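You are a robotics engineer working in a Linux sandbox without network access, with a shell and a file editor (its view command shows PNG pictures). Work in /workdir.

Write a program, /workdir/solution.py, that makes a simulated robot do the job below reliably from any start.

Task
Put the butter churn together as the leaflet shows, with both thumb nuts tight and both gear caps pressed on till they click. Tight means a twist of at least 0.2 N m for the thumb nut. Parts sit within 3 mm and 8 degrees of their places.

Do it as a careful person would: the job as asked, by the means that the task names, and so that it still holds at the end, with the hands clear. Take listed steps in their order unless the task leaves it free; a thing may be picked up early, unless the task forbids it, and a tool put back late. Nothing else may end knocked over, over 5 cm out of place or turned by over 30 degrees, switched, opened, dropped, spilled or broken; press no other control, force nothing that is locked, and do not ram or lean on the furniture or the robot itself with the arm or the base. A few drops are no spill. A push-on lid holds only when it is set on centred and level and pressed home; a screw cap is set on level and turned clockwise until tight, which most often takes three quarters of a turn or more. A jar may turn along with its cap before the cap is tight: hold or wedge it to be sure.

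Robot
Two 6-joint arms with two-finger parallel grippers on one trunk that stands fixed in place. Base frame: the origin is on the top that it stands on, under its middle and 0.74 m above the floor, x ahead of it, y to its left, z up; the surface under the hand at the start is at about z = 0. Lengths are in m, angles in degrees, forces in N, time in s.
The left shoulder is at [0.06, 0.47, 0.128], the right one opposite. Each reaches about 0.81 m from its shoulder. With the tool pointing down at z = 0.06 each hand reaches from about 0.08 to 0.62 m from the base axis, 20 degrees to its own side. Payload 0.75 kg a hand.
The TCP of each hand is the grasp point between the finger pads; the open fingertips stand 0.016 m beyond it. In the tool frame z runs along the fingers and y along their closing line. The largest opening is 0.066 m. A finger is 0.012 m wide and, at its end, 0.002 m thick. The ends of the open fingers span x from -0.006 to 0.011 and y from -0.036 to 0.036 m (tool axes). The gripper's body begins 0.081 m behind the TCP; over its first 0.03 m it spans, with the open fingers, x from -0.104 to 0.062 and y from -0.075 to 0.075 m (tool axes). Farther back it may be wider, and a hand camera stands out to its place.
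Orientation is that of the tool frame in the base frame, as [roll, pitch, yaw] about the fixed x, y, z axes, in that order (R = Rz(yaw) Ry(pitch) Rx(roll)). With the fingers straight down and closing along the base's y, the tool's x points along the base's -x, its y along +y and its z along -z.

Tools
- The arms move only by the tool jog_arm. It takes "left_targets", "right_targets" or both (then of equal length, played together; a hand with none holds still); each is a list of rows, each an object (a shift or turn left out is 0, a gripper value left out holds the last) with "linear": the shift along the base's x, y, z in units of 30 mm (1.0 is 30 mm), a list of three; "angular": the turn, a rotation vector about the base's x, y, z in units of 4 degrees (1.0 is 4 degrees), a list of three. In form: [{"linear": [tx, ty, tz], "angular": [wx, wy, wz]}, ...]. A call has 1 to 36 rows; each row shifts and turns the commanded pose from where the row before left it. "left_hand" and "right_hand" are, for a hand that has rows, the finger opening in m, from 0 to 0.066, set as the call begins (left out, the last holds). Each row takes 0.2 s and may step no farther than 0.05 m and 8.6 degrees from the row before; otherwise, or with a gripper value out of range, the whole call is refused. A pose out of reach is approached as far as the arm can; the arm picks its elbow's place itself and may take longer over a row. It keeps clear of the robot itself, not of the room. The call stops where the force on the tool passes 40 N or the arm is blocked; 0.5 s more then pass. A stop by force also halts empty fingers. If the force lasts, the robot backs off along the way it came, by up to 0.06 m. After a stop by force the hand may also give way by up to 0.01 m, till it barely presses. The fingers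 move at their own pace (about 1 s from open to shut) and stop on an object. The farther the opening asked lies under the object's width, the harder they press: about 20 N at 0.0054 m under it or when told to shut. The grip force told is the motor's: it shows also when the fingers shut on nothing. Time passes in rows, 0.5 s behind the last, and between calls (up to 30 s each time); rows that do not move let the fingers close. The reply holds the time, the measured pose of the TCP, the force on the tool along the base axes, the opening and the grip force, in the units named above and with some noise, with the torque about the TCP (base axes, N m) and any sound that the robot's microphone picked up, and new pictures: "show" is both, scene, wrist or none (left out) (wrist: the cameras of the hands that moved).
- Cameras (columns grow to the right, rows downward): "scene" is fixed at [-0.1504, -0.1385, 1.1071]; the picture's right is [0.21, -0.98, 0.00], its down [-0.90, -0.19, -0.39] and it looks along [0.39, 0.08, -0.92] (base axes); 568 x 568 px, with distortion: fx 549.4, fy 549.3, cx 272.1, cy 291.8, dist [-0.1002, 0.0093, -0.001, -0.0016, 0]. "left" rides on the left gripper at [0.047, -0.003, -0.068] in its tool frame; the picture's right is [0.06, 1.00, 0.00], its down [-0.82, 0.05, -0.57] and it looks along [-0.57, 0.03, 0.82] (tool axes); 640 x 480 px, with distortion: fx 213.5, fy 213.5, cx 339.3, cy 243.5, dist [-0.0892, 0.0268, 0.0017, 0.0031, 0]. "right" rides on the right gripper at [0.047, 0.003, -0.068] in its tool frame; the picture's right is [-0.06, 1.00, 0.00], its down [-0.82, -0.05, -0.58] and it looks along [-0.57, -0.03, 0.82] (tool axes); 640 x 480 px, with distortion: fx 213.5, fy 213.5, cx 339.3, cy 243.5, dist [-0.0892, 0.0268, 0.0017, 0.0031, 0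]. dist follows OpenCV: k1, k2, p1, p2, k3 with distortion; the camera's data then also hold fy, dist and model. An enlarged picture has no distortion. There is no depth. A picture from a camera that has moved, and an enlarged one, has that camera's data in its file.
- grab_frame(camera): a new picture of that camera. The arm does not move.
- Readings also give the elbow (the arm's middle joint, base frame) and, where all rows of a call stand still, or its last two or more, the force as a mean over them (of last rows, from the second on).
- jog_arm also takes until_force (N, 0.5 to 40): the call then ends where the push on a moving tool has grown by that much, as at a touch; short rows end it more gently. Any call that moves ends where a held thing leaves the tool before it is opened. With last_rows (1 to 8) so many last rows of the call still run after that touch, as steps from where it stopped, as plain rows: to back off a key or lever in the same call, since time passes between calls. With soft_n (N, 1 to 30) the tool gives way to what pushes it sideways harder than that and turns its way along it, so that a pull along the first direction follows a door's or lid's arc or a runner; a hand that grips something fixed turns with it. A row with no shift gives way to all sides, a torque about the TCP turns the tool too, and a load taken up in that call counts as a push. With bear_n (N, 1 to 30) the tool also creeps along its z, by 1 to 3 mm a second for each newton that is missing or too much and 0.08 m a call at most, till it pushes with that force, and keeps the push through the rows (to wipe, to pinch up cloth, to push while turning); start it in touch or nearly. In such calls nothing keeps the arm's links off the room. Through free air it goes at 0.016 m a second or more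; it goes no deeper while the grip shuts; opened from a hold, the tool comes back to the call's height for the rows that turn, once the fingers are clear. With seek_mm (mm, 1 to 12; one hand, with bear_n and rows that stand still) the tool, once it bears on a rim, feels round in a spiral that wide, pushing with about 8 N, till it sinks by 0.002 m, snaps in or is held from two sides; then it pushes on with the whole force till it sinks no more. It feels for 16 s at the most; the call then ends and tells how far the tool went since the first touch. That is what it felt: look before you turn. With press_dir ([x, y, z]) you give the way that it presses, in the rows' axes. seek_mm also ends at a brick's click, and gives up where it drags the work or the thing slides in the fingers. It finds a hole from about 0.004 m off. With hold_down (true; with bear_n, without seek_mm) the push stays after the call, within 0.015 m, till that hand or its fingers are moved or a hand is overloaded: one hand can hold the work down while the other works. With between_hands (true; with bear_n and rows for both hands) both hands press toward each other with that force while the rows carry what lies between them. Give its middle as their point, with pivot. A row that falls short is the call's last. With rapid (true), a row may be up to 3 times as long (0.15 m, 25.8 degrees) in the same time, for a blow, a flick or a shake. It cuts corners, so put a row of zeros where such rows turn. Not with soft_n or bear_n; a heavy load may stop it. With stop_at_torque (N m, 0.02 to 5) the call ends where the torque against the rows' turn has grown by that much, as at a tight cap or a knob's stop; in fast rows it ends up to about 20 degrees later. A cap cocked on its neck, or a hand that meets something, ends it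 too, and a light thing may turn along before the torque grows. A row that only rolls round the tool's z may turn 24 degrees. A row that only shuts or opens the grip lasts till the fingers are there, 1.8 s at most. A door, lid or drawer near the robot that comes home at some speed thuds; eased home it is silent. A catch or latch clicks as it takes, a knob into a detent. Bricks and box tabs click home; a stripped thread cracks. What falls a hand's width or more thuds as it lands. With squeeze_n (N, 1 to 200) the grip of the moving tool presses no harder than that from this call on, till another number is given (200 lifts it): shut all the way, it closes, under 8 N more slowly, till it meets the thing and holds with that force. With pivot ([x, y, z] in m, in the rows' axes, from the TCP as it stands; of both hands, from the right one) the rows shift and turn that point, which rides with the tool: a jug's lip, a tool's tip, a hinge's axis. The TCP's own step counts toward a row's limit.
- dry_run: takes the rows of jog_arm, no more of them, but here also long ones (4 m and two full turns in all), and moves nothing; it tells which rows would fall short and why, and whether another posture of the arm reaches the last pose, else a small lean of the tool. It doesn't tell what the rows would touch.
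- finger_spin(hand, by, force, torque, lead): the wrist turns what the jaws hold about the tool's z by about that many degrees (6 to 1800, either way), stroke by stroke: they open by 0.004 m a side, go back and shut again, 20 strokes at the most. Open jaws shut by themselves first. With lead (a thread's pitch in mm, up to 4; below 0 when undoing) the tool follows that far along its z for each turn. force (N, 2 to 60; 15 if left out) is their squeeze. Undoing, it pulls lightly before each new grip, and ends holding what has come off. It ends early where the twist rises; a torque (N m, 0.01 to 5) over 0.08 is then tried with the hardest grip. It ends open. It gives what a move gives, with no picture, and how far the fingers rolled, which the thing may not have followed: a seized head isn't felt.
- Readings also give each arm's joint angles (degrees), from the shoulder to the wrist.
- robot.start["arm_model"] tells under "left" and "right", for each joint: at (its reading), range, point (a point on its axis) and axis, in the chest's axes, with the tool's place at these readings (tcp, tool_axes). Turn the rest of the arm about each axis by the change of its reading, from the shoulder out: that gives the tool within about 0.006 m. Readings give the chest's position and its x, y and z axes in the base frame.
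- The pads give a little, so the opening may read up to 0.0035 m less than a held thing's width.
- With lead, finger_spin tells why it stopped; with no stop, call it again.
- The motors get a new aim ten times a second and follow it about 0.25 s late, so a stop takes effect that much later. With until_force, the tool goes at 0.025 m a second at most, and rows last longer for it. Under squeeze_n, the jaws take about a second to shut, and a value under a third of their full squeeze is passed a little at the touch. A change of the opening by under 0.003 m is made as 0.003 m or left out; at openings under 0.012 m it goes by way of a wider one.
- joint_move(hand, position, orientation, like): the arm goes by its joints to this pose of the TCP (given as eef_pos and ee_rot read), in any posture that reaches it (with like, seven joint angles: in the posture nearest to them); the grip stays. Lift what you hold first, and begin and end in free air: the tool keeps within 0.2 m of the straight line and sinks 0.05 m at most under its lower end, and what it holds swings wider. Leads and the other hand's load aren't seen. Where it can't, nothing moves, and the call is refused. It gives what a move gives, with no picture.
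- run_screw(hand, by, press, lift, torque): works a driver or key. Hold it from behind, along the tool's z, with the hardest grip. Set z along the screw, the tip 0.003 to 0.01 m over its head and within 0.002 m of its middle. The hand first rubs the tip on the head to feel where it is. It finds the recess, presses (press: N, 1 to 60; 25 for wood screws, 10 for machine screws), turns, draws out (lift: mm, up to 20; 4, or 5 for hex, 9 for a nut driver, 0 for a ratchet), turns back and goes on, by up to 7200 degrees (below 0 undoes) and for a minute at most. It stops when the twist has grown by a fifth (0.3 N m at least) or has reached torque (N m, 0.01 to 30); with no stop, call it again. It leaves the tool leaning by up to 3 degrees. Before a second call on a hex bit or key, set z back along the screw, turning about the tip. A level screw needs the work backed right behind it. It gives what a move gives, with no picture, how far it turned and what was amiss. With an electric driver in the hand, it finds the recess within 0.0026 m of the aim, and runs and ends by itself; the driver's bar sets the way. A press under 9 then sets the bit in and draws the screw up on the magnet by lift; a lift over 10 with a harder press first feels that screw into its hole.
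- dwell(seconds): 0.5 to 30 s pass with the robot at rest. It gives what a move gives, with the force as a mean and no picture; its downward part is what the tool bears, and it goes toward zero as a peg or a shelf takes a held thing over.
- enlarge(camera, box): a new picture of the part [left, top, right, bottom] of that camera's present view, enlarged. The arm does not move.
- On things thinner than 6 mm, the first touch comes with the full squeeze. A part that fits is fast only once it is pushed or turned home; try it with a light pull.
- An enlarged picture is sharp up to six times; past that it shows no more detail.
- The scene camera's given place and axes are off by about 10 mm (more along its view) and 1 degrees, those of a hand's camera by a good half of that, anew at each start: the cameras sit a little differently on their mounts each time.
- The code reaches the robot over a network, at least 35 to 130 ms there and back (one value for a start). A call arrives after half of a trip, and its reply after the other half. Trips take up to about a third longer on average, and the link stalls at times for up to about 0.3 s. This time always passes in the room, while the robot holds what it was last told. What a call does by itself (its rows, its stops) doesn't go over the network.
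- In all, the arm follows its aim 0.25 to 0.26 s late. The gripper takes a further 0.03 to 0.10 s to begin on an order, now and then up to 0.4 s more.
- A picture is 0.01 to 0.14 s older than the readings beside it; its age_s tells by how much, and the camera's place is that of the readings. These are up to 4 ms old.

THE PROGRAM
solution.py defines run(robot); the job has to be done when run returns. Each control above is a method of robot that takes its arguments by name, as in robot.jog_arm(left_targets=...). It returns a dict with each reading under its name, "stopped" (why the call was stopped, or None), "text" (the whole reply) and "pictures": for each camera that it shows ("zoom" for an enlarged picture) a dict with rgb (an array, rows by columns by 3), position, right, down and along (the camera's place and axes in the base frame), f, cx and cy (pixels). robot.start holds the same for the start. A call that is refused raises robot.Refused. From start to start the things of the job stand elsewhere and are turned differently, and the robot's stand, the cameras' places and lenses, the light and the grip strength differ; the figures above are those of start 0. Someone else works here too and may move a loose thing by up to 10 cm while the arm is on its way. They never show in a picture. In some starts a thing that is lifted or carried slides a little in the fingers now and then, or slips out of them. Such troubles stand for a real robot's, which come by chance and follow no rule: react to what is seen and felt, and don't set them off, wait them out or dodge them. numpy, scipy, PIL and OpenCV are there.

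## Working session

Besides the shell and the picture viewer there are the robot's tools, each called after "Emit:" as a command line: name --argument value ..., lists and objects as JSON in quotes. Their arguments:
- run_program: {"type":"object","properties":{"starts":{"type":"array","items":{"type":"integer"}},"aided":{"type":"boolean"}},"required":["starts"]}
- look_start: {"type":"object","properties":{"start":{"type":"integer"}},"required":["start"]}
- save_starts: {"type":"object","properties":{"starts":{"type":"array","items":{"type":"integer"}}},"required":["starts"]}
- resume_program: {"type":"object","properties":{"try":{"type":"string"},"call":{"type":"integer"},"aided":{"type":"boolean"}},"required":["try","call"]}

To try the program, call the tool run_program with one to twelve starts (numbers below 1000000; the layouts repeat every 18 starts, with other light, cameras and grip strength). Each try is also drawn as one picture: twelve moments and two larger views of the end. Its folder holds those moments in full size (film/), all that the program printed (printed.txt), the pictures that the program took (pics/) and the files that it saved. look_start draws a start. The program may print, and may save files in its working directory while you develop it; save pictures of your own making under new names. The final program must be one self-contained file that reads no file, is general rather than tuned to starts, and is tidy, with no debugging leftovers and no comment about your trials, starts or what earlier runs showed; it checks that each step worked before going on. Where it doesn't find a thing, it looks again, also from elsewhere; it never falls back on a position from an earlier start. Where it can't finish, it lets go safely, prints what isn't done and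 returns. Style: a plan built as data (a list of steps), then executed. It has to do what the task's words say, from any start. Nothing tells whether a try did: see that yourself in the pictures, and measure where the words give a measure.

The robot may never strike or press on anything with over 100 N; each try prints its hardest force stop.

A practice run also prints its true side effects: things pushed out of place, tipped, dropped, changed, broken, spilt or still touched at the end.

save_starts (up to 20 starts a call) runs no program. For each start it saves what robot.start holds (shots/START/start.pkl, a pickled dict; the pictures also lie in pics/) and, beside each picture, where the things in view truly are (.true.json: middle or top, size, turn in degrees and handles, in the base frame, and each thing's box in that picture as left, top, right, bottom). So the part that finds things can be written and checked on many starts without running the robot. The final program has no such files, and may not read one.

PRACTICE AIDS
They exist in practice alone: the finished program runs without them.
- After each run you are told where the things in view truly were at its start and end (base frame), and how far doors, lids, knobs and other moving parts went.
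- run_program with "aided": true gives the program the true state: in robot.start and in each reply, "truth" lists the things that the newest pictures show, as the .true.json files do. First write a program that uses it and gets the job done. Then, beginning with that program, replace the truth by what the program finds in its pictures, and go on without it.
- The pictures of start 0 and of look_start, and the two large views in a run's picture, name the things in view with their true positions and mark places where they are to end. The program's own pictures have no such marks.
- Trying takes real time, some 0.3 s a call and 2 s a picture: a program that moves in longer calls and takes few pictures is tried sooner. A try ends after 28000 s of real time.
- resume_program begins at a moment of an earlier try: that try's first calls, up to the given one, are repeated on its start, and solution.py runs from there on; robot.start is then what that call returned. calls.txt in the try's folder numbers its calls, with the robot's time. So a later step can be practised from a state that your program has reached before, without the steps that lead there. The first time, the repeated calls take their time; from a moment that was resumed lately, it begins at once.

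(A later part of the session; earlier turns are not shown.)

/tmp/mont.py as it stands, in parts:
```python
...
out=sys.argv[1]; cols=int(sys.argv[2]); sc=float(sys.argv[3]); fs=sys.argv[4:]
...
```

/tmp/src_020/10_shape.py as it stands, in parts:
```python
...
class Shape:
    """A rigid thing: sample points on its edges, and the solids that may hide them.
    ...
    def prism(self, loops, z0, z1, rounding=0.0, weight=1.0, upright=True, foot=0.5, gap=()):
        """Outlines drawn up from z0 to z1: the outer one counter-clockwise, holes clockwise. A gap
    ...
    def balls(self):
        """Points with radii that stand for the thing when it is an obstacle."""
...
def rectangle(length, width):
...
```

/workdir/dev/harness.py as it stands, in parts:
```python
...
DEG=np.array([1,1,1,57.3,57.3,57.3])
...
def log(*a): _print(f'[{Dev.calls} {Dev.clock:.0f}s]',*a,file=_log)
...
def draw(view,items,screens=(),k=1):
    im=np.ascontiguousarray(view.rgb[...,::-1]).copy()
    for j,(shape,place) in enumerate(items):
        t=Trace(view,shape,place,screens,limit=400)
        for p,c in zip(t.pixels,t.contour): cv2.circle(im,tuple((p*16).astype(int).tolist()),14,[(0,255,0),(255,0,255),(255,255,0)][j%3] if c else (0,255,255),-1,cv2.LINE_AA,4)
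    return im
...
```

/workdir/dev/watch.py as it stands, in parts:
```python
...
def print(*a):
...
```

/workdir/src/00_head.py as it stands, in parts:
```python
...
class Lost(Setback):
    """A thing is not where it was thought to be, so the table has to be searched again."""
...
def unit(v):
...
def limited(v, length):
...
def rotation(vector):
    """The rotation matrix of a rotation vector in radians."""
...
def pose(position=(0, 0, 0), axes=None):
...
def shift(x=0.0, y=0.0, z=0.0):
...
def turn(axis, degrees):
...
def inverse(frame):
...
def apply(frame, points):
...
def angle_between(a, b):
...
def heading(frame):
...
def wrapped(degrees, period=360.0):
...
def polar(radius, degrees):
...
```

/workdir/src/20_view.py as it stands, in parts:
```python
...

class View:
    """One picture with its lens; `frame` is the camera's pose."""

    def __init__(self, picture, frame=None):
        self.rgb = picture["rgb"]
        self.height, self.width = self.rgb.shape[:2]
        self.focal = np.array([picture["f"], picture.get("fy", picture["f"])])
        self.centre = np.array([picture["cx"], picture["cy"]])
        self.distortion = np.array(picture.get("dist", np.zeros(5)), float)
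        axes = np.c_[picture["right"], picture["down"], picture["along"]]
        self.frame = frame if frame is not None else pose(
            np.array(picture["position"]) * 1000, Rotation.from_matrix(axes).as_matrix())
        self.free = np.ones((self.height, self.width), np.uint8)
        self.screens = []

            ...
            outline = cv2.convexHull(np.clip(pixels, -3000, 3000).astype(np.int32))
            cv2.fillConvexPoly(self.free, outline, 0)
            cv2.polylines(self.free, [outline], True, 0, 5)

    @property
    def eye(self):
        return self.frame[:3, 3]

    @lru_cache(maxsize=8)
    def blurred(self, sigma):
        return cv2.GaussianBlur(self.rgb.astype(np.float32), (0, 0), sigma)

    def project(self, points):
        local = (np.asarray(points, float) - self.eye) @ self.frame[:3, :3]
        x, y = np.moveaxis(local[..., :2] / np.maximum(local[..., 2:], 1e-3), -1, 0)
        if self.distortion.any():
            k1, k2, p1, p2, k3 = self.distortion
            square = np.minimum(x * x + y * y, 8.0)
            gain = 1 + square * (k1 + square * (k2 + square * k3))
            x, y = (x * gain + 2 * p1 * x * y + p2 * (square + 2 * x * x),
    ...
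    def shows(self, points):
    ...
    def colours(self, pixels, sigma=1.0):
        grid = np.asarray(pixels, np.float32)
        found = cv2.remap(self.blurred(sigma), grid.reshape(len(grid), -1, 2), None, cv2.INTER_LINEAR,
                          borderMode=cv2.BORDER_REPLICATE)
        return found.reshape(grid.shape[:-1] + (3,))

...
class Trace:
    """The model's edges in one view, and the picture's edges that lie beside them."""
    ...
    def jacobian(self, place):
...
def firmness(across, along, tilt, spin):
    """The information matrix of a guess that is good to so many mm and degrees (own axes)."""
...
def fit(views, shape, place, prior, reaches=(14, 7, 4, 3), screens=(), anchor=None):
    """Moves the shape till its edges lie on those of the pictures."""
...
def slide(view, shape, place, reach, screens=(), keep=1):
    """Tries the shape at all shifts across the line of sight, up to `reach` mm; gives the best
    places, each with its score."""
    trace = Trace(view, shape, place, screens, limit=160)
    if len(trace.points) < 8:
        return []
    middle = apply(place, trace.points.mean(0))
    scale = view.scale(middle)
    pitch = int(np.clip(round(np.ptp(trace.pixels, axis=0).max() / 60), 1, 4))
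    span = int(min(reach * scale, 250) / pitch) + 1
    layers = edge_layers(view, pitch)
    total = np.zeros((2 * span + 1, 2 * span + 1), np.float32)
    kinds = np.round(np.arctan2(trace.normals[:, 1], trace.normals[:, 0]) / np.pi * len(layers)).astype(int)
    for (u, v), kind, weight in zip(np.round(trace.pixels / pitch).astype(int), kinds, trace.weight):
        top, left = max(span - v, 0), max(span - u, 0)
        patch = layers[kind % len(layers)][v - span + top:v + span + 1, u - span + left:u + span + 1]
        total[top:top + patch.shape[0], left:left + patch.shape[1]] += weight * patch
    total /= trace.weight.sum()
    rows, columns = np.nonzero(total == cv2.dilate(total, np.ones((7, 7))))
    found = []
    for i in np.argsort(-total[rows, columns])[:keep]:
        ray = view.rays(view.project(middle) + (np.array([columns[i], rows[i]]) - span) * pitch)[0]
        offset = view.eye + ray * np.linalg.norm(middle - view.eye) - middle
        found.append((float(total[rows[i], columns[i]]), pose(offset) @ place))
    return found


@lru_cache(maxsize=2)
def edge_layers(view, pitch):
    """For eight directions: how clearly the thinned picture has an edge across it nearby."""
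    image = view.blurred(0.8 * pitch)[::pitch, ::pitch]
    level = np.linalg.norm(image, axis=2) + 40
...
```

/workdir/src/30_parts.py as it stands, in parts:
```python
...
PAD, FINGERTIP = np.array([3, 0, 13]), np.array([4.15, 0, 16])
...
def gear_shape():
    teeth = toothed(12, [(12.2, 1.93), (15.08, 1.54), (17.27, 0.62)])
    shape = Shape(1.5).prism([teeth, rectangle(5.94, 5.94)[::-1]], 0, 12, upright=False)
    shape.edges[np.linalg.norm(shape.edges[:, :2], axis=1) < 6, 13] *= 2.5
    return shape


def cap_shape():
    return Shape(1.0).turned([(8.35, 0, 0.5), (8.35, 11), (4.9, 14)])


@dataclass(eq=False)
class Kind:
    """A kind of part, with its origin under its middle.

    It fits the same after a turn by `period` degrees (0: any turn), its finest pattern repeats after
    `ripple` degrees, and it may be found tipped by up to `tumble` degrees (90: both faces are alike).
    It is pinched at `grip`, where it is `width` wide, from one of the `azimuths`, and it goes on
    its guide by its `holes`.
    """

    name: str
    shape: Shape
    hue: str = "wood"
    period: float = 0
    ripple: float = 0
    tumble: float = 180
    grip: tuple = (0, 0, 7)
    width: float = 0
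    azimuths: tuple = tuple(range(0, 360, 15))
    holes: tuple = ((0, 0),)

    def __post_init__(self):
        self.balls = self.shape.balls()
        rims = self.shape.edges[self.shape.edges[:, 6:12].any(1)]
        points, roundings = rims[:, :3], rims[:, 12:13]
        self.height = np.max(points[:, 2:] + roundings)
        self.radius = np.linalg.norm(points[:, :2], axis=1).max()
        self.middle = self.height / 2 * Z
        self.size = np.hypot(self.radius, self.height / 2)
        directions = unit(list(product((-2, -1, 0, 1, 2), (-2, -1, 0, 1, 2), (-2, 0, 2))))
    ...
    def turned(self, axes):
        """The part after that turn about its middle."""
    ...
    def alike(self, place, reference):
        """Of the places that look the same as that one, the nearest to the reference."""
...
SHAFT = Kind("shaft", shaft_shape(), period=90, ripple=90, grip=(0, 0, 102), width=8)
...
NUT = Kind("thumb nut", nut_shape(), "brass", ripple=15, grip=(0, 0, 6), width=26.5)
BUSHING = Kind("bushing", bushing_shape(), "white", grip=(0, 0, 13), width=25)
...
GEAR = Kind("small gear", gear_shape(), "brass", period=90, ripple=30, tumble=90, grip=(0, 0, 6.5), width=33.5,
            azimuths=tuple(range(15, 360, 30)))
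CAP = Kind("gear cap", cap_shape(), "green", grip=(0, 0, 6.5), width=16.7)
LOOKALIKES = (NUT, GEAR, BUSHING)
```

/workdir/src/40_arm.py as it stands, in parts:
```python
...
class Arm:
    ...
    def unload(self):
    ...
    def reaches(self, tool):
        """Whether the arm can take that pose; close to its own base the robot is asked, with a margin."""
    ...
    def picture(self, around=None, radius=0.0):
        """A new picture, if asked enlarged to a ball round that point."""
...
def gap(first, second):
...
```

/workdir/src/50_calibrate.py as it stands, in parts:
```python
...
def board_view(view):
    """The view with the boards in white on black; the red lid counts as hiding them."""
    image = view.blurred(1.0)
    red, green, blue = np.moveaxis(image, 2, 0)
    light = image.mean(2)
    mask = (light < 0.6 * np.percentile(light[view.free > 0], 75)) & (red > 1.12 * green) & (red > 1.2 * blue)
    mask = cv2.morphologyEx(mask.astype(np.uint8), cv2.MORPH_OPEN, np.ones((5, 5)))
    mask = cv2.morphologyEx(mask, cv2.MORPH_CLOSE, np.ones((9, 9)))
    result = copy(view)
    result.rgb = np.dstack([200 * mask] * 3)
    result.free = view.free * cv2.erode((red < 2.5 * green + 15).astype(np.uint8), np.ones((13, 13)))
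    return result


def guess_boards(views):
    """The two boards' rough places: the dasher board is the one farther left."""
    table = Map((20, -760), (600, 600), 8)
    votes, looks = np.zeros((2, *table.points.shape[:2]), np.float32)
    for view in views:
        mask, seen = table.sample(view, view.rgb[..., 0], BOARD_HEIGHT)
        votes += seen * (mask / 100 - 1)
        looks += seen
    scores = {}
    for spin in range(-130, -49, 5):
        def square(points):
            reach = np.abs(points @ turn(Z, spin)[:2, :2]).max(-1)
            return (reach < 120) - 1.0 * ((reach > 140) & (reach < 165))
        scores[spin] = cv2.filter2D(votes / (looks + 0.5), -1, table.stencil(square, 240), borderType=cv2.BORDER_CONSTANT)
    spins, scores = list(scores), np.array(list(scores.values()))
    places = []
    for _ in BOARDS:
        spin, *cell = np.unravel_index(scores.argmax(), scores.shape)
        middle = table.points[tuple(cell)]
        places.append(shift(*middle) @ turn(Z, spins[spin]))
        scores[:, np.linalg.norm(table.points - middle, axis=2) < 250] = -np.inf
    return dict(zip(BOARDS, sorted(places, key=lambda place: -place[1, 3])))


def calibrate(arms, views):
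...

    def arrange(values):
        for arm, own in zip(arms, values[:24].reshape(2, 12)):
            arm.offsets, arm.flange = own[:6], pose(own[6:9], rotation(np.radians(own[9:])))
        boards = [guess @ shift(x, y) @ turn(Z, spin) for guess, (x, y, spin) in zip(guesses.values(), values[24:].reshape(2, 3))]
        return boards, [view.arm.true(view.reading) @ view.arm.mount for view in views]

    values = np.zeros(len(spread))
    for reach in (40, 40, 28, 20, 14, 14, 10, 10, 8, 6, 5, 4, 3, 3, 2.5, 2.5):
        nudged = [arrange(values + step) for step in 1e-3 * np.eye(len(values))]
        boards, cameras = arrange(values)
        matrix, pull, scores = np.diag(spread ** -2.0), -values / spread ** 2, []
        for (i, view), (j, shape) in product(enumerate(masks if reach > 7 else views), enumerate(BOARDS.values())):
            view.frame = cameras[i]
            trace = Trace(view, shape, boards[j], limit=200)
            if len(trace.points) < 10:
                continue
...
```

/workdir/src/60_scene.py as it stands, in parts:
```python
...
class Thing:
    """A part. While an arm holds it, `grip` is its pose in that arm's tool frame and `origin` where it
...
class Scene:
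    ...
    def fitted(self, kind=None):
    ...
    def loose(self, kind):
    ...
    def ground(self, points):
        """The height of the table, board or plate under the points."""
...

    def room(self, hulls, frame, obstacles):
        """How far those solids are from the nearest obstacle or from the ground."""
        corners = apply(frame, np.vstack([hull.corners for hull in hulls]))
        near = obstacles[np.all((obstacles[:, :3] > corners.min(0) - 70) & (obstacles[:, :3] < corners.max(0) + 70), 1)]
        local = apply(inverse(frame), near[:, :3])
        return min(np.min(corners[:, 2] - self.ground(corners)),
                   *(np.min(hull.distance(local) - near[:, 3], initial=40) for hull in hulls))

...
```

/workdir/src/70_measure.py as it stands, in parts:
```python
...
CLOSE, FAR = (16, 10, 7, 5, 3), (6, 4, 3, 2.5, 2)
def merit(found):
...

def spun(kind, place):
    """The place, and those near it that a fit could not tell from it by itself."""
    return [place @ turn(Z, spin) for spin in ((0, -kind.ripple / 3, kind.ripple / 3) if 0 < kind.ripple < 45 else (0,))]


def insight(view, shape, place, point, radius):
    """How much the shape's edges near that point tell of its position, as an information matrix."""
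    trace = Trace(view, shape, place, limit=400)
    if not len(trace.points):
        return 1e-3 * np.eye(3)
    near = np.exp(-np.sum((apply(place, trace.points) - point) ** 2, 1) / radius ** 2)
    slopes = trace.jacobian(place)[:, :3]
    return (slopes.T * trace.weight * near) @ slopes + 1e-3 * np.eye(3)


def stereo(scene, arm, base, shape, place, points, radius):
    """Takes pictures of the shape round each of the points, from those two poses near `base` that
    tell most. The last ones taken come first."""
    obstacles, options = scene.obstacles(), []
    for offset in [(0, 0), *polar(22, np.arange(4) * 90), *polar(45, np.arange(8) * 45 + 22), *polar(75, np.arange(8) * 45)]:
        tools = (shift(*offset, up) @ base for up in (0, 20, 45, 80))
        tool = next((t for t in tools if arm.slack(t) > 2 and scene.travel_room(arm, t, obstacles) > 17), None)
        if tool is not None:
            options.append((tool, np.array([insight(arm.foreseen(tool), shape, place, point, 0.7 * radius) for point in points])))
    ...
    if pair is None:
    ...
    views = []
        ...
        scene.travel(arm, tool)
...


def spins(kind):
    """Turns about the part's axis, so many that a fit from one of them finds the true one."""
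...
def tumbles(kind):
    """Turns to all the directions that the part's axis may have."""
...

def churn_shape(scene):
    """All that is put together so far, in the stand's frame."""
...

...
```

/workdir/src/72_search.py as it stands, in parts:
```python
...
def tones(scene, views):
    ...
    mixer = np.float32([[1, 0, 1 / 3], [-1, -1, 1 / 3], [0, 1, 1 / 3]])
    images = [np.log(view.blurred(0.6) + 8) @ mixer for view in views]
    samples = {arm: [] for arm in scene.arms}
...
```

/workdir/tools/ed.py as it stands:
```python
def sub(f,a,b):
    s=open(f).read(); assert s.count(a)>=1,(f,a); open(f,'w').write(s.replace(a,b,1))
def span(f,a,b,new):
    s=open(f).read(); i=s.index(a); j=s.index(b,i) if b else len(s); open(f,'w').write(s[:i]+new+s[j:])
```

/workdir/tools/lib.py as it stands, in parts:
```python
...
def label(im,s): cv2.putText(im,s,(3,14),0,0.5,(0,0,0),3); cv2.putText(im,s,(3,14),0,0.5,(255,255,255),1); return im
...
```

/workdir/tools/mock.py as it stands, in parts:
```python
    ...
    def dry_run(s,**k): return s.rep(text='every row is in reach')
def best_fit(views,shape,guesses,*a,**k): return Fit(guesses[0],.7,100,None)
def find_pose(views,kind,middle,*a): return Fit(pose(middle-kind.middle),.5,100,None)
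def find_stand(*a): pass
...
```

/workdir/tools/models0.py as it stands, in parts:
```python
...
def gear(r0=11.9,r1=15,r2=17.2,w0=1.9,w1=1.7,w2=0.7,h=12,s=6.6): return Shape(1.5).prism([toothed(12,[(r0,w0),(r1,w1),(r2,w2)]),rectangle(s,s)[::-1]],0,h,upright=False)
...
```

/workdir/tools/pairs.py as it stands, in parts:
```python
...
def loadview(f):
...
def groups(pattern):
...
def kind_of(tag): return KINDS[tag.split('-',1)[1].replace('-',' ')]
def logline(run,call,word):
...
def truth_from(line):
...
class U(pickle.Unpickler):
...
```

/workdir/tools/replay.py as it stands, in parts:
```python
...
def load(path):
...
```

```bash
cd /workdir; cp -r src /tmp/src_025; cat > /tmp/e1.py <<'EOF'
exec(open('/workdir/tools/ed.py').read())
f='/workdir/src/50_calibrate.py'
sub(f,'''    for reach in (40, 40, 28, 20, 14, 14, 10, 10, 8, 6, 5, 4, 3, 3, 2.5, 2.5):''','''    for reach in (40, 40, 28, 20, 14, 14, 10, 10, 8, 8, 8, 7, 7, 7, 7, 7, 7, 6, 6, 5, 5, 4, 4, 3, 3, 2.5, 2.5):''')
f='/workdir/src/70_measure.py'
span(f,'def best_fit(','def spun(','''def rough_fits(views, shape, guesses, prior, reach, screens, reaches):
    """Fits from the guesses and from their likeliest shifts by up to `reach` mm, each with its guess; the best first."""
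    starts = [(guess, guess) for guess in guesses if len(guesses) < 20]
    shifted = [(score, guess, place) for guess in guesses if reach
               for score, place in slide(views[0], shape, guess, reach, screens, keep=2)]
    starts += [entry[1:] for entry in sorted(shifted, key=lambda entry: -entry[0])[:24]]
    found = [(fit(views, shape, place, prior, reaches, screens, guess), guess) for guess, place in starts or [(guesses[0],) * 2]]
    return sorted(found, key=lambda pair: -merit(pair[0]))


def best_fit(views, shape, guesses, prior, reach, screens=(), reaches=CLOSE):
    rough = rough_fits(views, shape, guesses, prior, reach, screens, reaches[:2])
    fine = [fit(views, shape, found.place, prior, reaches[2:], screens, guess) for found, guess in rough[:5]]
    for found in fine:
        singles = [fit([view], shape, found.place, firmness(0.5, 0.5, 0.3, 0.3), reaches[2:], screens) for view in views]
        found.score = sum(single.score * single.count for single in singles) / (sum(single.count for single in singles) + 1e-9)
    return max(fine, key=merit)


def triangulate(views, kind, place, reach, screens):
    """Moves the part to where the views' lines of sight to it meet. Gives that place, and the views
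    each moved by the little that its line misses it."""
    middle, lines = apply(place, kind.middle), []
    for view in views:
        found, _ = rough_fits([view], kind.shape, [place], firmness(5, 5, 2, 2), reach, screens, CLOSE[1:4])[0]
        point = apply(found.place, kind.middle)
        ray = unit(point - view.eye)
        lines.append((np.eye(3) - np.outer(ray, ray), point - middle))
    way = np.linalg.solve(sum(across for across, _ in lines) + 0.003 * np.eye(3), sum(across @ point for across, point in lines))
    return pose(way) @ place, [view.shifted(limited(across @ (way - point), 1.3)) for view, (across, point) in zip(views, lines)]


''')
span(f,'def insight(','def stereo(','''def insight(view, shape, place, point, radius):
    """How much the shape's edges near that point tell of its position, as an information matrix.
    It counts for little unless the picture holds all that is near."""
    trace = Trace(view, shape, place, limit=400)
    if not len(trace.points):
        return 1e-3 * np.eye(3)
    near = np.exp(-np.sum((apply(place, trace.points) - point) ** 2, 1) / radius ** 2)
    whole = view.shows(point + radius * np.vstack([np.eye(3), -np.eye(3)])).mean() ** 6
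    slopes = trace.jacobian(place)[:, :3]
    return whole * (slopes.T * trace.weight * near) @ slopes + 1e-3 * np.eye(3)


''')
span(f,'def find_pose(','def churn_shape(','''def mistakable(kind):
    """Moves that leave much of the part's outline as it was."""
    if kind is SHAFT:
        return [shift(z=along) @ kind.turned(turn(X, flip)) for along in range(-24, 25, 6) for flip in (0, 180)]
    return spins(kind) + [kind.turned(turn(X, 180))] * (kind.tumble == 180)


def find_pose(views, kind, guesses, reach, screens):
    """Finds how a part of that kind lies: in each view alone, and then in all of them."""
    leads = [found.place for view in views
             for found, _ in rough_fits([view], kind.shape, guesses, firmness(10, 10, 12, 8), reach, screens, CLOSE[:3])[:2]]
    found = None
    for _ in range(2):
        options = [triangulate(views, kind, place, reach, screens) for place in leads]
        options = [(fit(seen, kind.shape, place, firmness(4, 4, 8, 8), CLOSE, screens), seen) for place, seen in options]
        found, seen = max(options + [(found, seen)] if found else options, key=lambda option: merit(option[0]))
        others = [found.place @ move for move in mistakable(kind)]
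        leads = [best_fit(seen, kind.shape, others, firmness(4, 4, 5, 5), 3, screens).place]
    return found if kind is not GEAR else keyed(seen, found, screens)


def keyed(views, gear, screens=()):
    """The gear's fit, turned by whole teeth so that its square hole fits too."""
    screens = [*screens, (GEAR.shape, gear.place)]
    scores = {spin: fit(views, GEAR_HOLE, gear.place @ turn(Z, spin), firmness(0.1, 0.1, 0.1, 0.5), (4, 3), screens[:-1]).score
              for spin in (0, -GEAR.ripple, GEAR.ripple)}
    gear.place = gear.place @ turn(Z, max(scores, key=lambda spin: scores[spin] + 0.06 * (spin == 0)))
    gear.hole = scores
    return gear


def measure_loose(scene, arm, thing, base):
    """Finds how a loose part lies, and makes sure that it is the right part."""
    views = stereo(scene, arm, base, thing.kind.shape, thing.place, [thing.middle], 1.15 * thing.kind.size + 16)
    thing.place, thing.seen_by = recognise(scene, views, thing), arm


def recognise(scene, views, thing):
    kind = thing.kind
    screens = [(other.kind.shape, other.place) for other in scene.fitted() if gap(other.place, thing.place) < 200]

    def search(other, middle, turns, reach=18):
        guesses = [scene.rested(other, pose(middle) @ axes @ pose(-other.middle)) for axes in turns]
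        return find_pose(views, other, guesses, reach, screens)

    known = pose(axes=thing.place)
    leaning = [turn(np.r_[polar(1, 45 * i), 0], tip) @ known for i in range(8) for tip in (7, 14)]
    found = search(kind, thing.middle, spun(kind, known) + spins(kind) + leaning * (kind.size > 30))
    if found.score < 0.5 or kind.size < 20 and angle_between(found.place[:3, 2], Z) > 4:
        found = max(found, search(kind, thing.middle, tumbles(kind)), key=merit)
    middle = apply(found.place, kind.middle)
    rivals = [search(other, middle, [pose(axes=found.place) @ spin for spin in spins(other)[:3]], 4)
              for other in LOOKALIKES if kind in LOOKALIKES and other is not kind]
    twins = [other for other in scene.fitted(kind) if np.linalg.norm(other.middle - middle) < 12]
    if found.score < 0.42 or found.count < 70 or twins or any(rival.score > found.score + 0.05 for rival in rivals):
        scene.false_hints.append((kind, thing.middle))
        raise Lost(f"the {kind.name} is not where it was seen")
    return kind.alike(found.place, np.eye(4))


def measure_load(arm):
    """Finds how the part sits in the fingers; False if it cannot be made out."""
    thing, kind = arm.load, arm.load.kind
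    if arm.opening < min(kind.width, kind.height) - 5:
        arm.unload()
        raise Lost(f"the {kind.name} is not in the fingers")
    view = arm.picture(apply(arm.tool @ thing.grip, kind.middle), 1.3 * kind.size + 4)
    view.screens = [screen for screen in view.screens if screen[0] is not kind.shape]
    found = best_fit([view], kind.shape, spun(kind, view.tool @ thing.grip), firmness(2, 2, 4, 5), 6)
    if found.score < 0.5:
        pivots = [pose(PAD) @ turn(Y, tip) @ pose(-PAD) for tip in (-32, -20, -10, 10, 20, 32)]
        found = max(found, best_fit([view], kind.shape, [view.tool @ pivot @ thing.grip for pivot in pivots],
                                    firmness(4, 4, 6, 6), 10), key=merit)
    if kind is GEAR:
        found = keyed([view], found)
    if found.score > 0.36:
        thing.grip = inverse(view.tool) @ kind.alike(found.place, view.tool @ thing.grip)
    thing.place = view.tool @ thing.grip
    return found.score > 0.36


''')
f='/workdir/src/20_view.py'
sub(f,'''    @lru_cache(maxsize=8)
    def blurred(self, sigma):
        return cv2.GaussianBlur(self.rgb.astype(np.float32), (0, 0), sigma)
''','''    def shifted(self, way):
        result = copy(self)
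        result.frame = pose(way) @ self.frame
        return result
''')
sub(f,'''class View:
    """One picture with its lens; `frame` is the camera's pose."""

    def __init__(self, picture, frame=None):
        self.rgb = picture["rgb"]
        self.height, self.width = self.rgb.shape[:2]
''','''@dataclass(eq=False)
class Image:
    rgb: np.ndarray

    @lru_cache(maxsize=8)
    def blurred(self, sigma):
        return cv2.GaussianBlur(self.rgb.astype(np.float32), (0, 0), sigma)

    @lru_cache(maxsize=3)
    def edge_layers(self, pitch):
        """For eight directions: how clearly the thinned image has an edge across it nearby."""
        image = self.blurred(0.8 * pitch)[::pitch, ::pitch]
        level = np.linalg.norm(image, axis=2) + 40
        du, dv = (cv2.Sobel(image, cv2.CV_32F, *order, scale=0.25) for order in ((1, 0), (0, 1)))
        uu, vv, uv = (np.sum(a * b, 2) / level ** 2 for a, b in ((du, du), (dv, dv), (du, dv)))
        power = uu + vv
        clarity = power / (power + 0.06 ** 2)
        layers = (clarity * ((c * c * uu + 2 * c * s * uv + s * s * vv) / (power + 1e-9)) ** 4
                  for c, s in polar(1, np.arange(8) * 22.5).astype(np.float32))
        return [cv2.GaussianBlur(layer, (0, 0), 0.8) - 0.5 * cv2.blur(layer, (15, 15)) for layer in layers]


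class View:
    """One picture with its lens; `frame` is the camera's pose."""

    def __init__(self, picture, frame=None):
        self.image = Image(picture["rgb"])
        self.height, self.width = picture["rgb"].shape[:2]
''')
span(f,'\n\n@lru_cache(maxsize=2)\ndef edge_layers',None,'')
sub(f,'edge_layers(view, pitch)','view.image.edge_layers(pitch)')
sub(f,'self.blurred(sigma), grid','self.image.blurred(sigma), grid')
f='/workdir/src/50_calibrate.py'
sub(f,'view.blurred(1.0)','view.image.blurred(1.0)')
sub(f,'result.rgb = np.dstack([200 * mask] * 3)','result.image = Image(np.dstack([200 * mask] * 3))')
sub(f,'view.rgb[..., 0]','view.image.rgb[..., 0]')
sub('/workdir/src/72_search.py','view.blurred(0.6)','view.image.blurred(0.6)')
f='/workdir/src/30_parts.py'
sub(f,'''    shape = Shape(1.5).prism([teeth, rectangle(5.94, 5.94)[::-1]], 0, 12, upright=False)
    shape.edges[np.linalg.norm(shape.edges[:, :2], axis=1) < 6, 13] *= 2.5
    return shape
''','''    return Shape(1.5).prism([teeth, rectangle(5.94, 5.94)[::-1]], 0, 12, upright=False)


def gear_hole_shape():
    shape = Shape(0.5).prism([rectangle(24, 24), rectangle(5.94, 5.94)[::-1]], 0, 12, upright=False)
    shape.edges = shape.edges[np.linalg.norm(shape.edges[:, :2], axis=1) < 6]
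    return shape
''')
sub(f,'''turned([(8.35, 0, 0.5), (8.35, 11), (4.9, 14)])''','''turned([(8.35, 0, 0.5), (8.35, 11), (4.9, 14)]).turned([(2.4, 0), (2.4, 1, 0, 0)], solid=False)''')
sub(f,'LOOKALIKES = (NUT, GEAR, BUSHING)','GEAR_HOLE = gear_hole_shape()\nLOOKALIKES = (NUT, GEAR, BUSHING)')
f='/workdir/src/60_scene.py'
sub(f,'''    def room(self, hulls''','''    def rested(self, kind, place):
        """That place raised or lowered till the part touches the ground, if it is near the ground."""
        points = apply(place, kind.balls[:, :3])
        height = np.min(points[:, 2] - kind.balls[:, 3] * (kind is SHAFT) - self.ground(points))
        return shift(z=-height * (height < 12)) @ place

    def room(self, hulls''')
EOF
python3 /tmp/e1.py; sed -i 's/view\.rgb/view.image.rgb/g' dev/harness.py tools/lib.py; grep -n "\.rgb" dev/*.py tools/mock.py tools/fake.py | head; python3 tools/mont.py /tmp/m.jpg 4 0.6 runs/025_start15/dbg/*loose-gear-cap.jpg
```

```text
dev/harness.py:23:    im=np.ascontiguousarray(view.image.rgb[...,::-1]).copy()
dev/harness.py:32:    pic=dict(png=cv2.imencode('.png',view.image.rgb)[1],f=view.focal[0],fy=view.focal[1],cx=view.centre[0],cy=view.centre[1],dist=view.distortion)
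```

View /tmp/m.jpg

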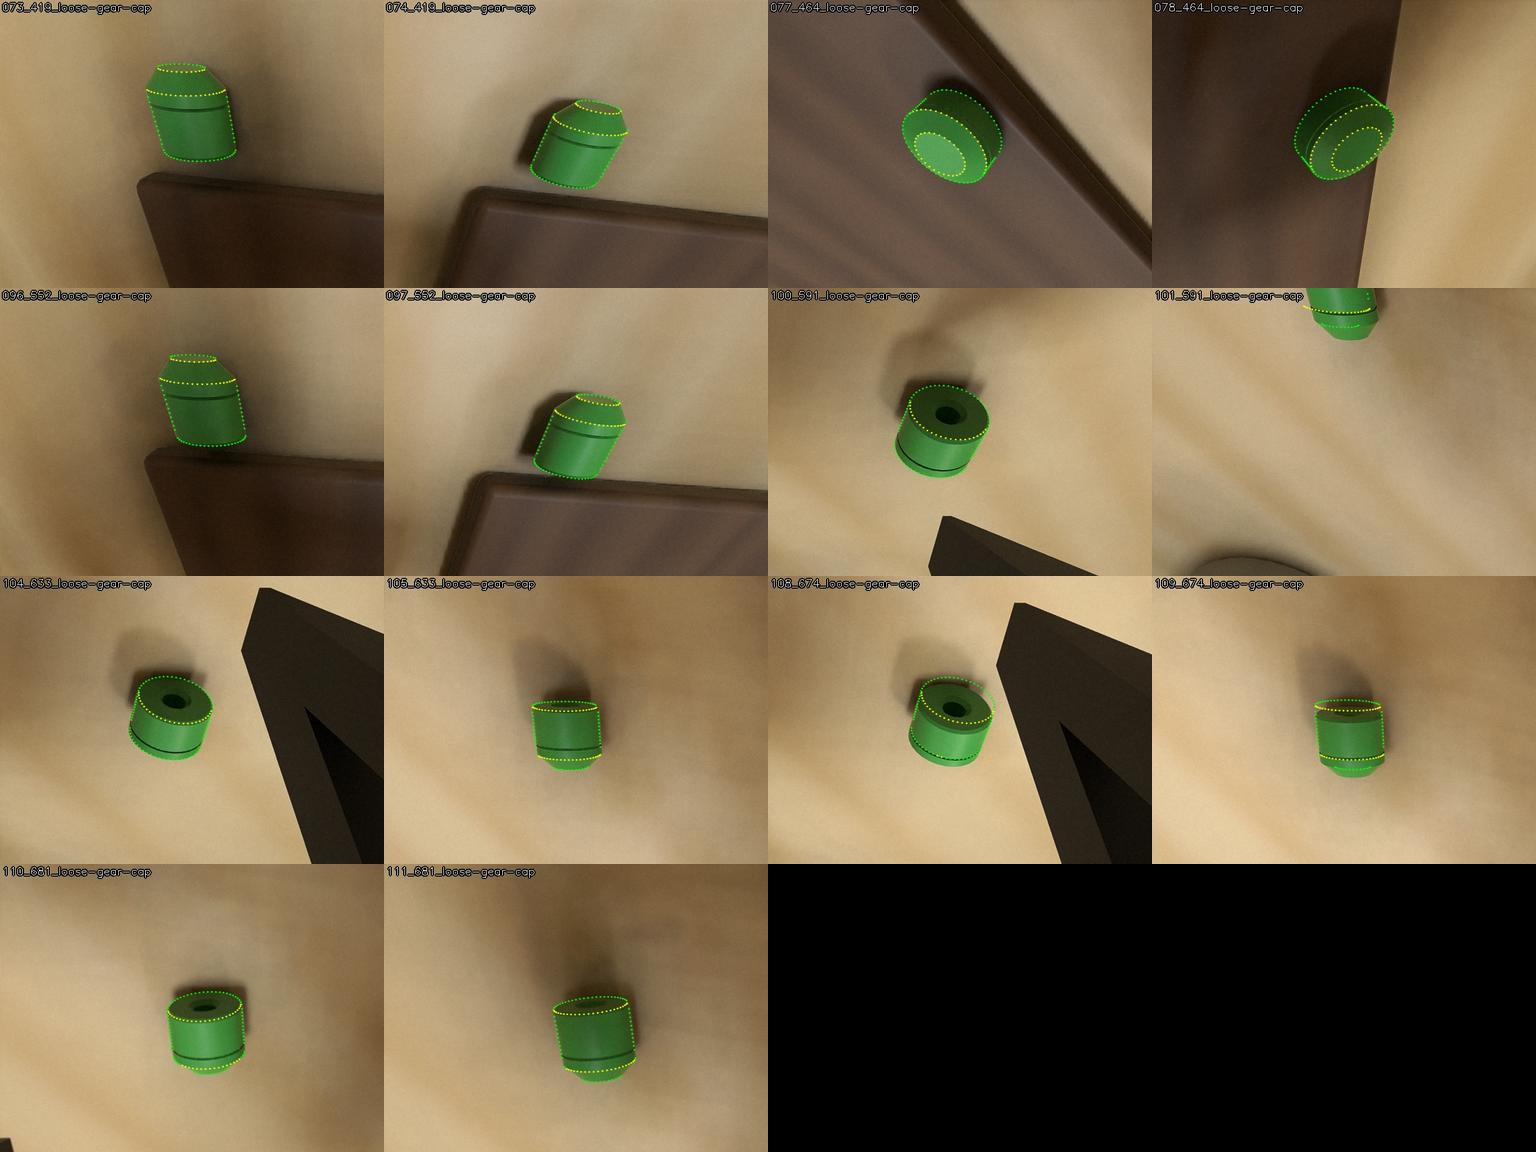

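```bash
cd /workdir; cat > /tmp/g.py <<'EOF'
exec(open('/workdir/tools/pairs.py').read())
for name in ('096_552','097_552','073_419','110_681','105_633'):
    v=loadview(f'/workdir/runs/025_start15/dbg/{name}_loose-gear-cap.pkl'); P=v.places[0]
    e=apply(inverse(P),v.eye); d=unit(e*[1,1,0]); zs=np.arange(7,12,0.25)
    c=v.colours(v.project(apply(P,d*8.35+zs[:,None]*Z)),0.5)[:,1]; print(name,'groove at',zs[c.argmin()],c.round().astype(int))
for name in ('100_591','104_633'):
    v=loadview(f'/workdir/runs/025_start15/dbg/{name}_loose-gear-cap.pkl'); P=v.places[0]
    e=apply(inverse(P),v.eye); d=np.cross(Z,unit(e*[1,1,0])); rs=np.arange(-5,5.1,0.25)
    print(v.colours(v.project(apply(P,d*rs[:,None])),0.5)[:,1].round().astype(int))
EOF
python3 /tmp/g.py
```

```text
096_552 groove at 8.75 [81 82 81 80 80 80 52 40 83 85 86 86 89 89 89 86 81 80 83 80]
097_552 groove at 8.75 [127 126 127 126 128 130 109  87  98 128 129 130 129 129 127 127 126 118 119 117]
073_419 groove at 8.75 [105 108 108 110 109 111  82  62  86 115 115 117 116 116 119 121 115 101 105 105]
110_681 groove at 8.75 [162 160 161 161 161 151 116  87 134 161 162 161 160 161 161 161 157 156 154 156]
105_633 groove at 8.75 [124 126 126 127 127 121  76  72 120 127 127 128 131 129 133 136 135 134 138 136]
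[63 61 63 64 62 57 41 38 39 44 42 39 23 22 19 17 19 18 18 16 16 18 19 17 18 17 20 19 26 42 48 50 53 54 52 53 52 49 51 52 51]
[70 69 71 68 68 69 52 41 38 42 43 36 25 21 21 20 19 17 17 18 19 17 20 18 21 20 18 20 21 24 42 54 55 56 60 62 57 55 57 57 58]
```

```bash
cd /workdir; cat > /tmp/e1.py <<'EOF'
exec(open('/workdir/tools/ed.py').read())
f='/workdir/src/30_parts.py'
span(f,'def cap_shape','@dataclass','''def cap_shape():
    groove = [(8.35, 8.45, 0, 0.6), (8.1, 8.7, 0, 0), (8.35, 8.95, 0, 0.6)]
    bore = [(3.5, 0, 0, 0.5), (2.3, 1), (2.3, 9, 0, 0), (0, 9, 0, 0), (0, 14, 0, 0)]
    return Shape(1.0).turned([(8.35, 0, 0.5), *groove, (8.35, 11), (4.9, 14)], bore)


''')
f='/workdir/src/70_measure.py'
sub(f,'''    screens = [*screens, (GEAR.shape, gear.place)]
''','')
sub(f,'screens[:-1]','screens')
EOF
python3 /tmp/e1.py; cat > tools/loose.py <<'EOF'
# offline: recognise() on all saved close looks.  loose.py PATTERN part nparts
exec(open('/workdir/tools/pairs.py').read())
G=groups(f'/workdir/runs/{sys.argv[1]}/dbg/*_loose-*.pkl'); part,n=(int(sys.argv[2]),int(sys.argv[3])) if len(sys.argv)>3 else (0,1)
os.makedirs('/tmp/lo',exist_ok=True)
_fp=find_pose; LAST=[]
def find_pose(views,kind,*a):
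    r=_fp(views,kind,*a); LAST.append((kind,r)); return r
for (run,call,tag),fs in sorted(G.items())[part::n]:
    if len(sys.argv)>4 and not any(w in f'{run}_{call}_{tag}' for w in sys.argv[4:]): continue
    kind=kind_of(tag); V=[loadview(f) for f in fs]; line=logline(run,call,'loose'); T=truth_from(line)
    ways=[l for l in open(f'/workdir/runs/{run}/log.txt') if 'WAY' in l and int(l[1:].split()[0])<call]; mid=np.array(re.search(r'WAY[^\[]*\[([^\]]*)\]',ways[-1])[1].split(),float)
    sv=[f for f in sorted(glob.glob(f'/workdir/runs/{run}/survey*.pkl'))][0]; scene=U(open(sv,'rb')).load()[0]
    scene.things=[]; d=np.array(re.search(r'd= \[([^\]]*)\]',line)[1].split(),float)/DEG
    g=V[0].places[0]@inverse(pose(d[:3],rotation(d[3:]))); g=pose(mid-apply(g,kind.middle))@g
    LAST.clear(); t=time.process_time()
    try: P=recognise(scene,V,Thing(kind,g)); ok='ok  '
    except Lost: ok='LOST'
    r=max((r for k,r in LAST if k is kind),key=merit); P=r.place; m=apply(P,kind.middle)
    print(run[4:],call,kind.name[-6:],ok,f's={r.score:.2f} (was {re.search("s=(....)",line)[1]}) n={r.count:.0f} err',(m-T[0]).round().astype(int),f'tilt {angle_between(P[:3,2],Z):.0f}/{T[3]:.0f}',f'dyaw {wrapped(heading(P)-T[2],kind.period):.0f}' if kind.period else '',{k:round(v,2) for k,v in getattr(r,'hole',{}).items()} or '',' '.join(f'{k.name[-3:]}:{x.score:.2f}' for k,x in LAST),f'{time.process_time()-t:.0f}s',flush=True)
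    for i,v in enumerate(V): cv2.imwrite(f'/tmp/lo/{run}_{call}_{i}.jpg',label(draw(v,[(kind.shape,P)]),f'{run} {call}'))
EOF
cat > tools/par.sh <<'EOF'
#!/bin/bash
# par.sh script pattern [filters]: two halves at once
s=$1; p=$2; shift 2
(python3 $s "$p" 0 2 "$@" > /tmp/o0 2>&1 & python3 $s "$p" 1 2 "$@" > /tmp/o1 2>&1; wait); sort -V /tmp/o0 /tmp/o1 | sed 's/np.float64//g; s/  */ /g; s/\[ /[/g'
EOF
chmod +x tools/par.sh; sed -i 's/^def loadsurvey.*/def loadsurvey(run,n): return U(open(f"\/workdir\/runs\/{run}\/survey{n}.pkl","rb")).load()/' tools/pairs.py; timeout 570 tools/par.sh tools/loose.py '025_*'
```

```text
Traceback (most recent call last):
Traceback (most recent call last):
TypeError: can't multiply sequence by non-int of type 'numpy.bool'
TypeError: can't multiply sequence by non-int of type 'numpy.bool'
 File "/workdir/src/70_measure.py", line 142, in recognise
 File "/workdir/src/70_measure.py", line 142, in recognise
 File "/workdir/tools/loose.py", line 16, in <module>
 File "/workdir/tools/loose.py", line 16, in <module>
 found = search(kind, thing.middle, spun(kind, known) + spins(kind) + leaning * (kind.size > 30))
 found = search(kind, thing.middle, spun(kind, known) + spins(kind) + leaning * (kind.size > 30))
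 try: P=recognise(scene,V,Thing(kind,g)); ok='ok '
 try: P=recognise(scene,V,Thing(kind,g)); ok='ok '
 ~~~~~~~~~^^^^^^^^^^^^^^^^^^^^^^^
 ~~~~~~~~~^^^^^^^^^^^^^^^^^^^^^^^
 ~~~~~~~~^~~~~~~~~~~~~~~~~~
 ~~~~~~~~^~~~~~~~~~~~~~~~~~
```

```bash
cd /workdir; python3 - <<'EOF'
exec(open('/workdir/tools/ed.py').read())
f='/workdir/src/70_measure.py'
sub(f,"for i in range(8) for tip in (7, 14)]","for i in range(8) for tip in (7, 14) if kind.size > 30]")
sub(f,"leaning * (kind.size > 30))","leaning)")
EOF
timeout 570 tools/par.sh tools/loose.py '025_*'
```

```text
start0 39 shaft ok s=0.61 (was 0.62) n=532 err [4 -1 1] tilt 1/0 dyaw -0 aft:0.61 3s
start0 120 lid ok s=0.50 (was 0.53) n=732 err [4 -1 1] tilt 1/0 dyaw -0 lid:0.50 lid:0.50 8s
start0 182 mb nut ok s=0.75 (was 0.76) n=195 err [4 0 1] tilt 0/0 nut:0.75 ear:0.12 ing:0.28 3s
start0 366 ushing ok s=0.64 (was 0.66) n=230 err [4 1 0] tilt 0/0 ing:0.64 nut:0.34 ear:0.14 3s
start0 436 l gear ok s=0.84 (was 0.86) n=275 err [4 -2 0] tilt 0/0 dyaw -1 {0: (0.92), -30: (0.18), 30: (0.17)} ear:0.84 nut:0.18 ing:0.15 3s
start0 502 wheel ok s=0.73 (was 0.73) n=458 err [5 0 1] tilt 9/9 dyaw 0 eel:0.73 2s
start0 572 ar cap ok s=0.45 (was 0.54) n=234 err [4 -1 2] tilt 1/0 cap:0.45 cap:0.45 3s
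start0 652 ar cap LOST s=0.41 (was 0.58) n=252 err [5 -1 2] tilt 0/0 cap:0.40 cap:0.41 3s
start1 39 shaft ok s=0.67 (was 0.67) n=460 err [3 0 0] tilt 0/0 dyaw -1 aft:0.67 2s
start1 95 shaft ok s=0.71 (was 0.51) n=390 err [1 -1 1] tilt 91/90 dyaw 8 aft:0.71 2s
start1 137 shaft ok s=0.59 (was 0.40) n=513 err [1 0 1] tilt 90/90 dyaw 16 aft:0.59 3s
start2 39 shaft ok s=0.62 (was 0.62) n=529 err [-4 4 0] tilt 0/0 dyaw 1 aft:0.62 3s
start2 115 paddle ok s=0.65 (was 0.68) n=314 err [-2 0 0] tilt 0/0 dyaw 1 dle:0.65 2s
start2 198 lid ok s=0.55 (was 0.58) n=771 err [4 4 1] tilt 1/0 dyaw 1 lid:0.55 4s
start2 265 ushing ok s=0.76 (was 0.78) n=238 err [-1 3 -1] tilt 1/0 ing:0.76 nut:0.51 ear:0.16 3s
start2 326 l gear ok s=0.90 (was 0.91) n=281 err [7 2 0] tilt 0/0 dyaw 1 {0: (0.97), -30: (0.17), 30: (0.19)} ear:0.90 nut:0.18 ing:0.16 4s
start2 393 ar cap LOST s=0.33 (was 0.57) n=248 err [-2 4 0] tilt 2/0 cap:0.32 cap:0.33 3s
start4 38 lid ok s=0.51 (was 0.55) n=783 err [12 -1 2] tilt 0/0 dyaw 0 lid:0.51 4s
start4 100 mb nut ok s=0.81 (was 0.81) n=201 err [13 0 1] tilt 0/0 nut:0.81 ear:0.16 ing:0.33 3s
start4 275 mb nut ok s=0.69 (was 0.68) n=190 err [13 0 0] tilt 55/55 nut:0.20 nut:0.69 ear:0.12 ing:0.20 5s
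start7 38 lid ok s=0.52 (was 0.55) n=749 err [6 1 1] tilt 1/0 dyaw 0 lid:0.52 4s
start7 116 lid ok s=0.49 (was 0.53) n=569 err [7 1 1] tilt 1/0 dyaw 1 lid:0.49 lid:0.49 8s
start7 178 mb nut ok s=0.53 (was 0.33) n=169 err [6 -1 0] tilt 65/65 nut:0.21 nut:0.53 ear:0.29 ing:0.27 5s
start7 214 mb nut LOST s=0.52 (was 0.46) n=192 err [62 456 8] tilt 1/65 nut:0.52 ear:0.13 ing:0.61 3s
start7 252 mb nut ok s=0.66 (was 0.70) n=197 err [5 -1 0] tilt 1/0 nut:0.66 ear:0.14 ing:0.32 3s
start7 406 mb nut LOST s=0.19 (was 0.19) n=114 err [115 290 -97] tilt 9/0 nut:0.19 nut:0.18 ear:0.11 ing:0.22 5s
start7 441 mb nut LOST s=0.29 (was 0.46) n=162 err [-15 18 -23] tilt 93/0 nut:0.14 nut:0.29 ear:0.31 ing:0.20 5s
start7 467 mb nut ok s=0.55 (was 0.59) n=195 err [7 -2 3] tilt 0/0 nut:0.55 ear:0.12 ing:0.21 4s
start8 39 shaft ok s=0.67 (was 0.68) n=490 err [0 3 -1] tilt 0/0 dyaw -1 aft:0.67 3s
start8 101 lid ok s=0.52 (was 0.56) n=701 err [0 4 3] tilt 1/0 dyaw 0 lid:0.52 4s
start8 162 ushing ok s=0.68 (was 0.69) n=221 err [0 1 1] tilt 0/0 ing:0.68 nut:0.45 ear:0.16 3s
start8 228 l gear ok s=0.70 (was 0.56) n=281 err [0 7 0] tilt 0/0 dyaw 0 {0: (0.78), -30: (0.18), 30: (0.17)} ear:0.70 nut:0.17 ing:0.12 4s
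start8 336 wheel ok s=0.78 (was 0.75) n=486 err [1 6 0] tilt 12/11 dyaw 1 eel:0.78 3s
start8 402 ar cap ok s=0.64 (was 0.69) n=244 err [1 3 2] tilt 1/0 cap:0.64 1s
start8 483 ar cap ok s=0.51 (was 0.64) n=254 err [1 4 0] tilt 0/0 cap:0.51 1s
start8 488 ar cap ok s=0.44 (was 0.40) n=251 err [1 4 1] tilt 1/0 cap:0.44 cap:0.44 3s
start8 524 ar cap ok s=0.53 (was 0.63) n=254 err [0 2 -1] tilt 0/0 cap:0.53 1s
start12 39 shaft ok s=0.70 (was 0.71) n=526 err [2 0 0] tilt 0/0 dyaw 1 aft:0.70 3s
start12 107 lid ok s=0.49 (was 0.53) n=728 err [6 0 2] tilt 0/0 dyaw 0 lid:0.49 lid:0.49 9s
start12 174 ushing ok s=0.61 (was 0.61) n=207 err [4 -1 1] tilt 1/0 ing:0.61 nut:0.30 ear:0.12 3s
start12 239 l gear ok s=0.81 (was 0.82) n=222 err [7 -1 0] tilt 0/0 dyaw -0 {0: (0.85), -30: (0.17), 30: (0.16)} ear:0.81 nut:0.20 ing:0.14 4s
start12 291 l gear ok s=0.85 (was 0.86) n=284 err [6 -1 0] tilt 0/0 dyaw -0 {0: (0.83), -30: (0.16), 30: (0.17)} ear:0.85 nut:0.17 ing:0.14 4s
start12 366 wheel ok s=0.68 (was 0.69) n=440 err [5 0 1] tilt 1/0 dyaw 0 eel:0.68 3s
start12 417 ar cap ok s=0.48 (was 0.60) n=252 err [5 -1 2] tilt 0/0 cap:0.48 cap:0.48 3s
start12 513 ar cap LOST s=0.41 (was 0.62) n=253 err [4 -1 1] tilt 0/0 cap:0.41 cap:0.41 3s
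start14 38 shaft ok s=0.66 (was 0.67) n=526 err [1 1 1] tilt 0/0 dyaw -1 aft:0.66 3s
start14 102 lid ok s=0.49 (was 0.54) n=779 err [3 0 2] tilt 1/0 dyaw -0 lid:0.49 lid:0.49 9s
start14 164 ushing ok s=0.76 (was 0.76) n=226 err [1 1 1] tilt 0/0 ing:0.76 nut:0.53 ear:0.18 3s
start14 220 ushing ok s=0.71 (was 0.74) n=222 err [3 0 1] tilt 1/0 ing:0.71 nut:0.53 ear:0.16 3s
start14 296 l gear ok s=0.78 (was 0.36) n=272 err [3 0 1] tilt 30/30 dyaw -3 {0: (0.94), -30: (0.32), 30: (0.23)} ear:0.78 ear:0.78 nut:0.19 ing:0.17 6s
start14 345 l gear LOST s=0.15 (was 0.17) n=255 err [-230 27 -5] tilt 1/30 dyaw -44 {0: (0.18), -30: (0.2), 30: (0.23)} ear:0.15 ear:0.13 nut:0.70 ing:0.31 5s
start15 39 shaft ok s=0.68 (was 0.69) n=535 err [-5 2 0] tilt 0/0 dyaw 0 aft:0.68 3s
start15 111 lid ok s=0.48 (was 0.52) n=662 err [-3 -2 1] tilt 0/0 dyaw 0 lid:0.48 lid:0.48 8s
start15 182 ushing ok s=0.69 (was 0.71) n=210 err [-4 2 1] tilt 1/0 ing:0.69 nut:0.49 ear:0.18 3s
start15 254 l gear ok s=0.88 (was 0.86) n=277 err [-3 -2 2] tilt 0/0 dyaw 0 {0: (0.77), -30: (0.13), 30: (0.15)} ear:0.88 nut:0.19 ing:0.16 3s
start15 326 wheel ok s=0.72 (was 0.76) n=481 err [-2 -2 0] tilt 1/0 dyaw 0 eel:0.72 3s
start15 419 ar cap ok s=0.66 (was 0.65) n=199 err [-4 3 2] tilt 87/87 cap:0.27 cap:0.66 2s
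start15 464 ar cap ok s=0.46 (was 0.68) n=253 err [-5 3 1] tilt 1/0 cap:0.46 cap:0.46 3s
start15 552 ar cap ok s=0.66 (was 0.62) n=190 err [-3 3 2] tilt 90/90 cap:0.65 cap:0.66 2s
start15 591 ar cap ok s=0.59 (was 0.66) n=169 err [-4 1 1] tilt 91/90 cap:0.59 cap:0.58 2s
start15 633 ar cap ok s=0.68 (was 0.72) n=213 err [-4 1 1] tilt 87/87 cap:0.68 cap:0.68 3s
start15 674 ar cap ok s=0.69 (was 0.48) n=223 err [-4 1 1] tilt 90/90 cap:0.69 cap:0.69 2s
start15 681 ar cap ok s=0.62 (was 0.62) n=216 err [-4 -3 2] tilt 91/90 cap:0.62 cap:0.62 3s
start16 39 shaft ok s=0.67 (was 0.67) n=520 err [5 1 0] tilt 0/0 dyaw 0 aft:0.67 3s
start16 99 paddle ok s=0.57 (was 0.29) n=297 err [5 -2 1] tilt 13/13 dyaw -0 dle:0.57 2s
start16 137 paddle ok s=0.75 (was 0.77) n=284 err [5 -1 0] tilt 0/0 dyaw 0 dle:0.75 2s
start16 217 spacer ok s=0.68 (was 0.74) n=270 err [5 0 1] tilt 0/0 cer:0.68 1s
start16 285 paddle ok s=0.42 (was 0.36) n=284 err [225 164 21] tilt 50/13 dyaw 4 dle:0.20 dle:0.42 7s
```

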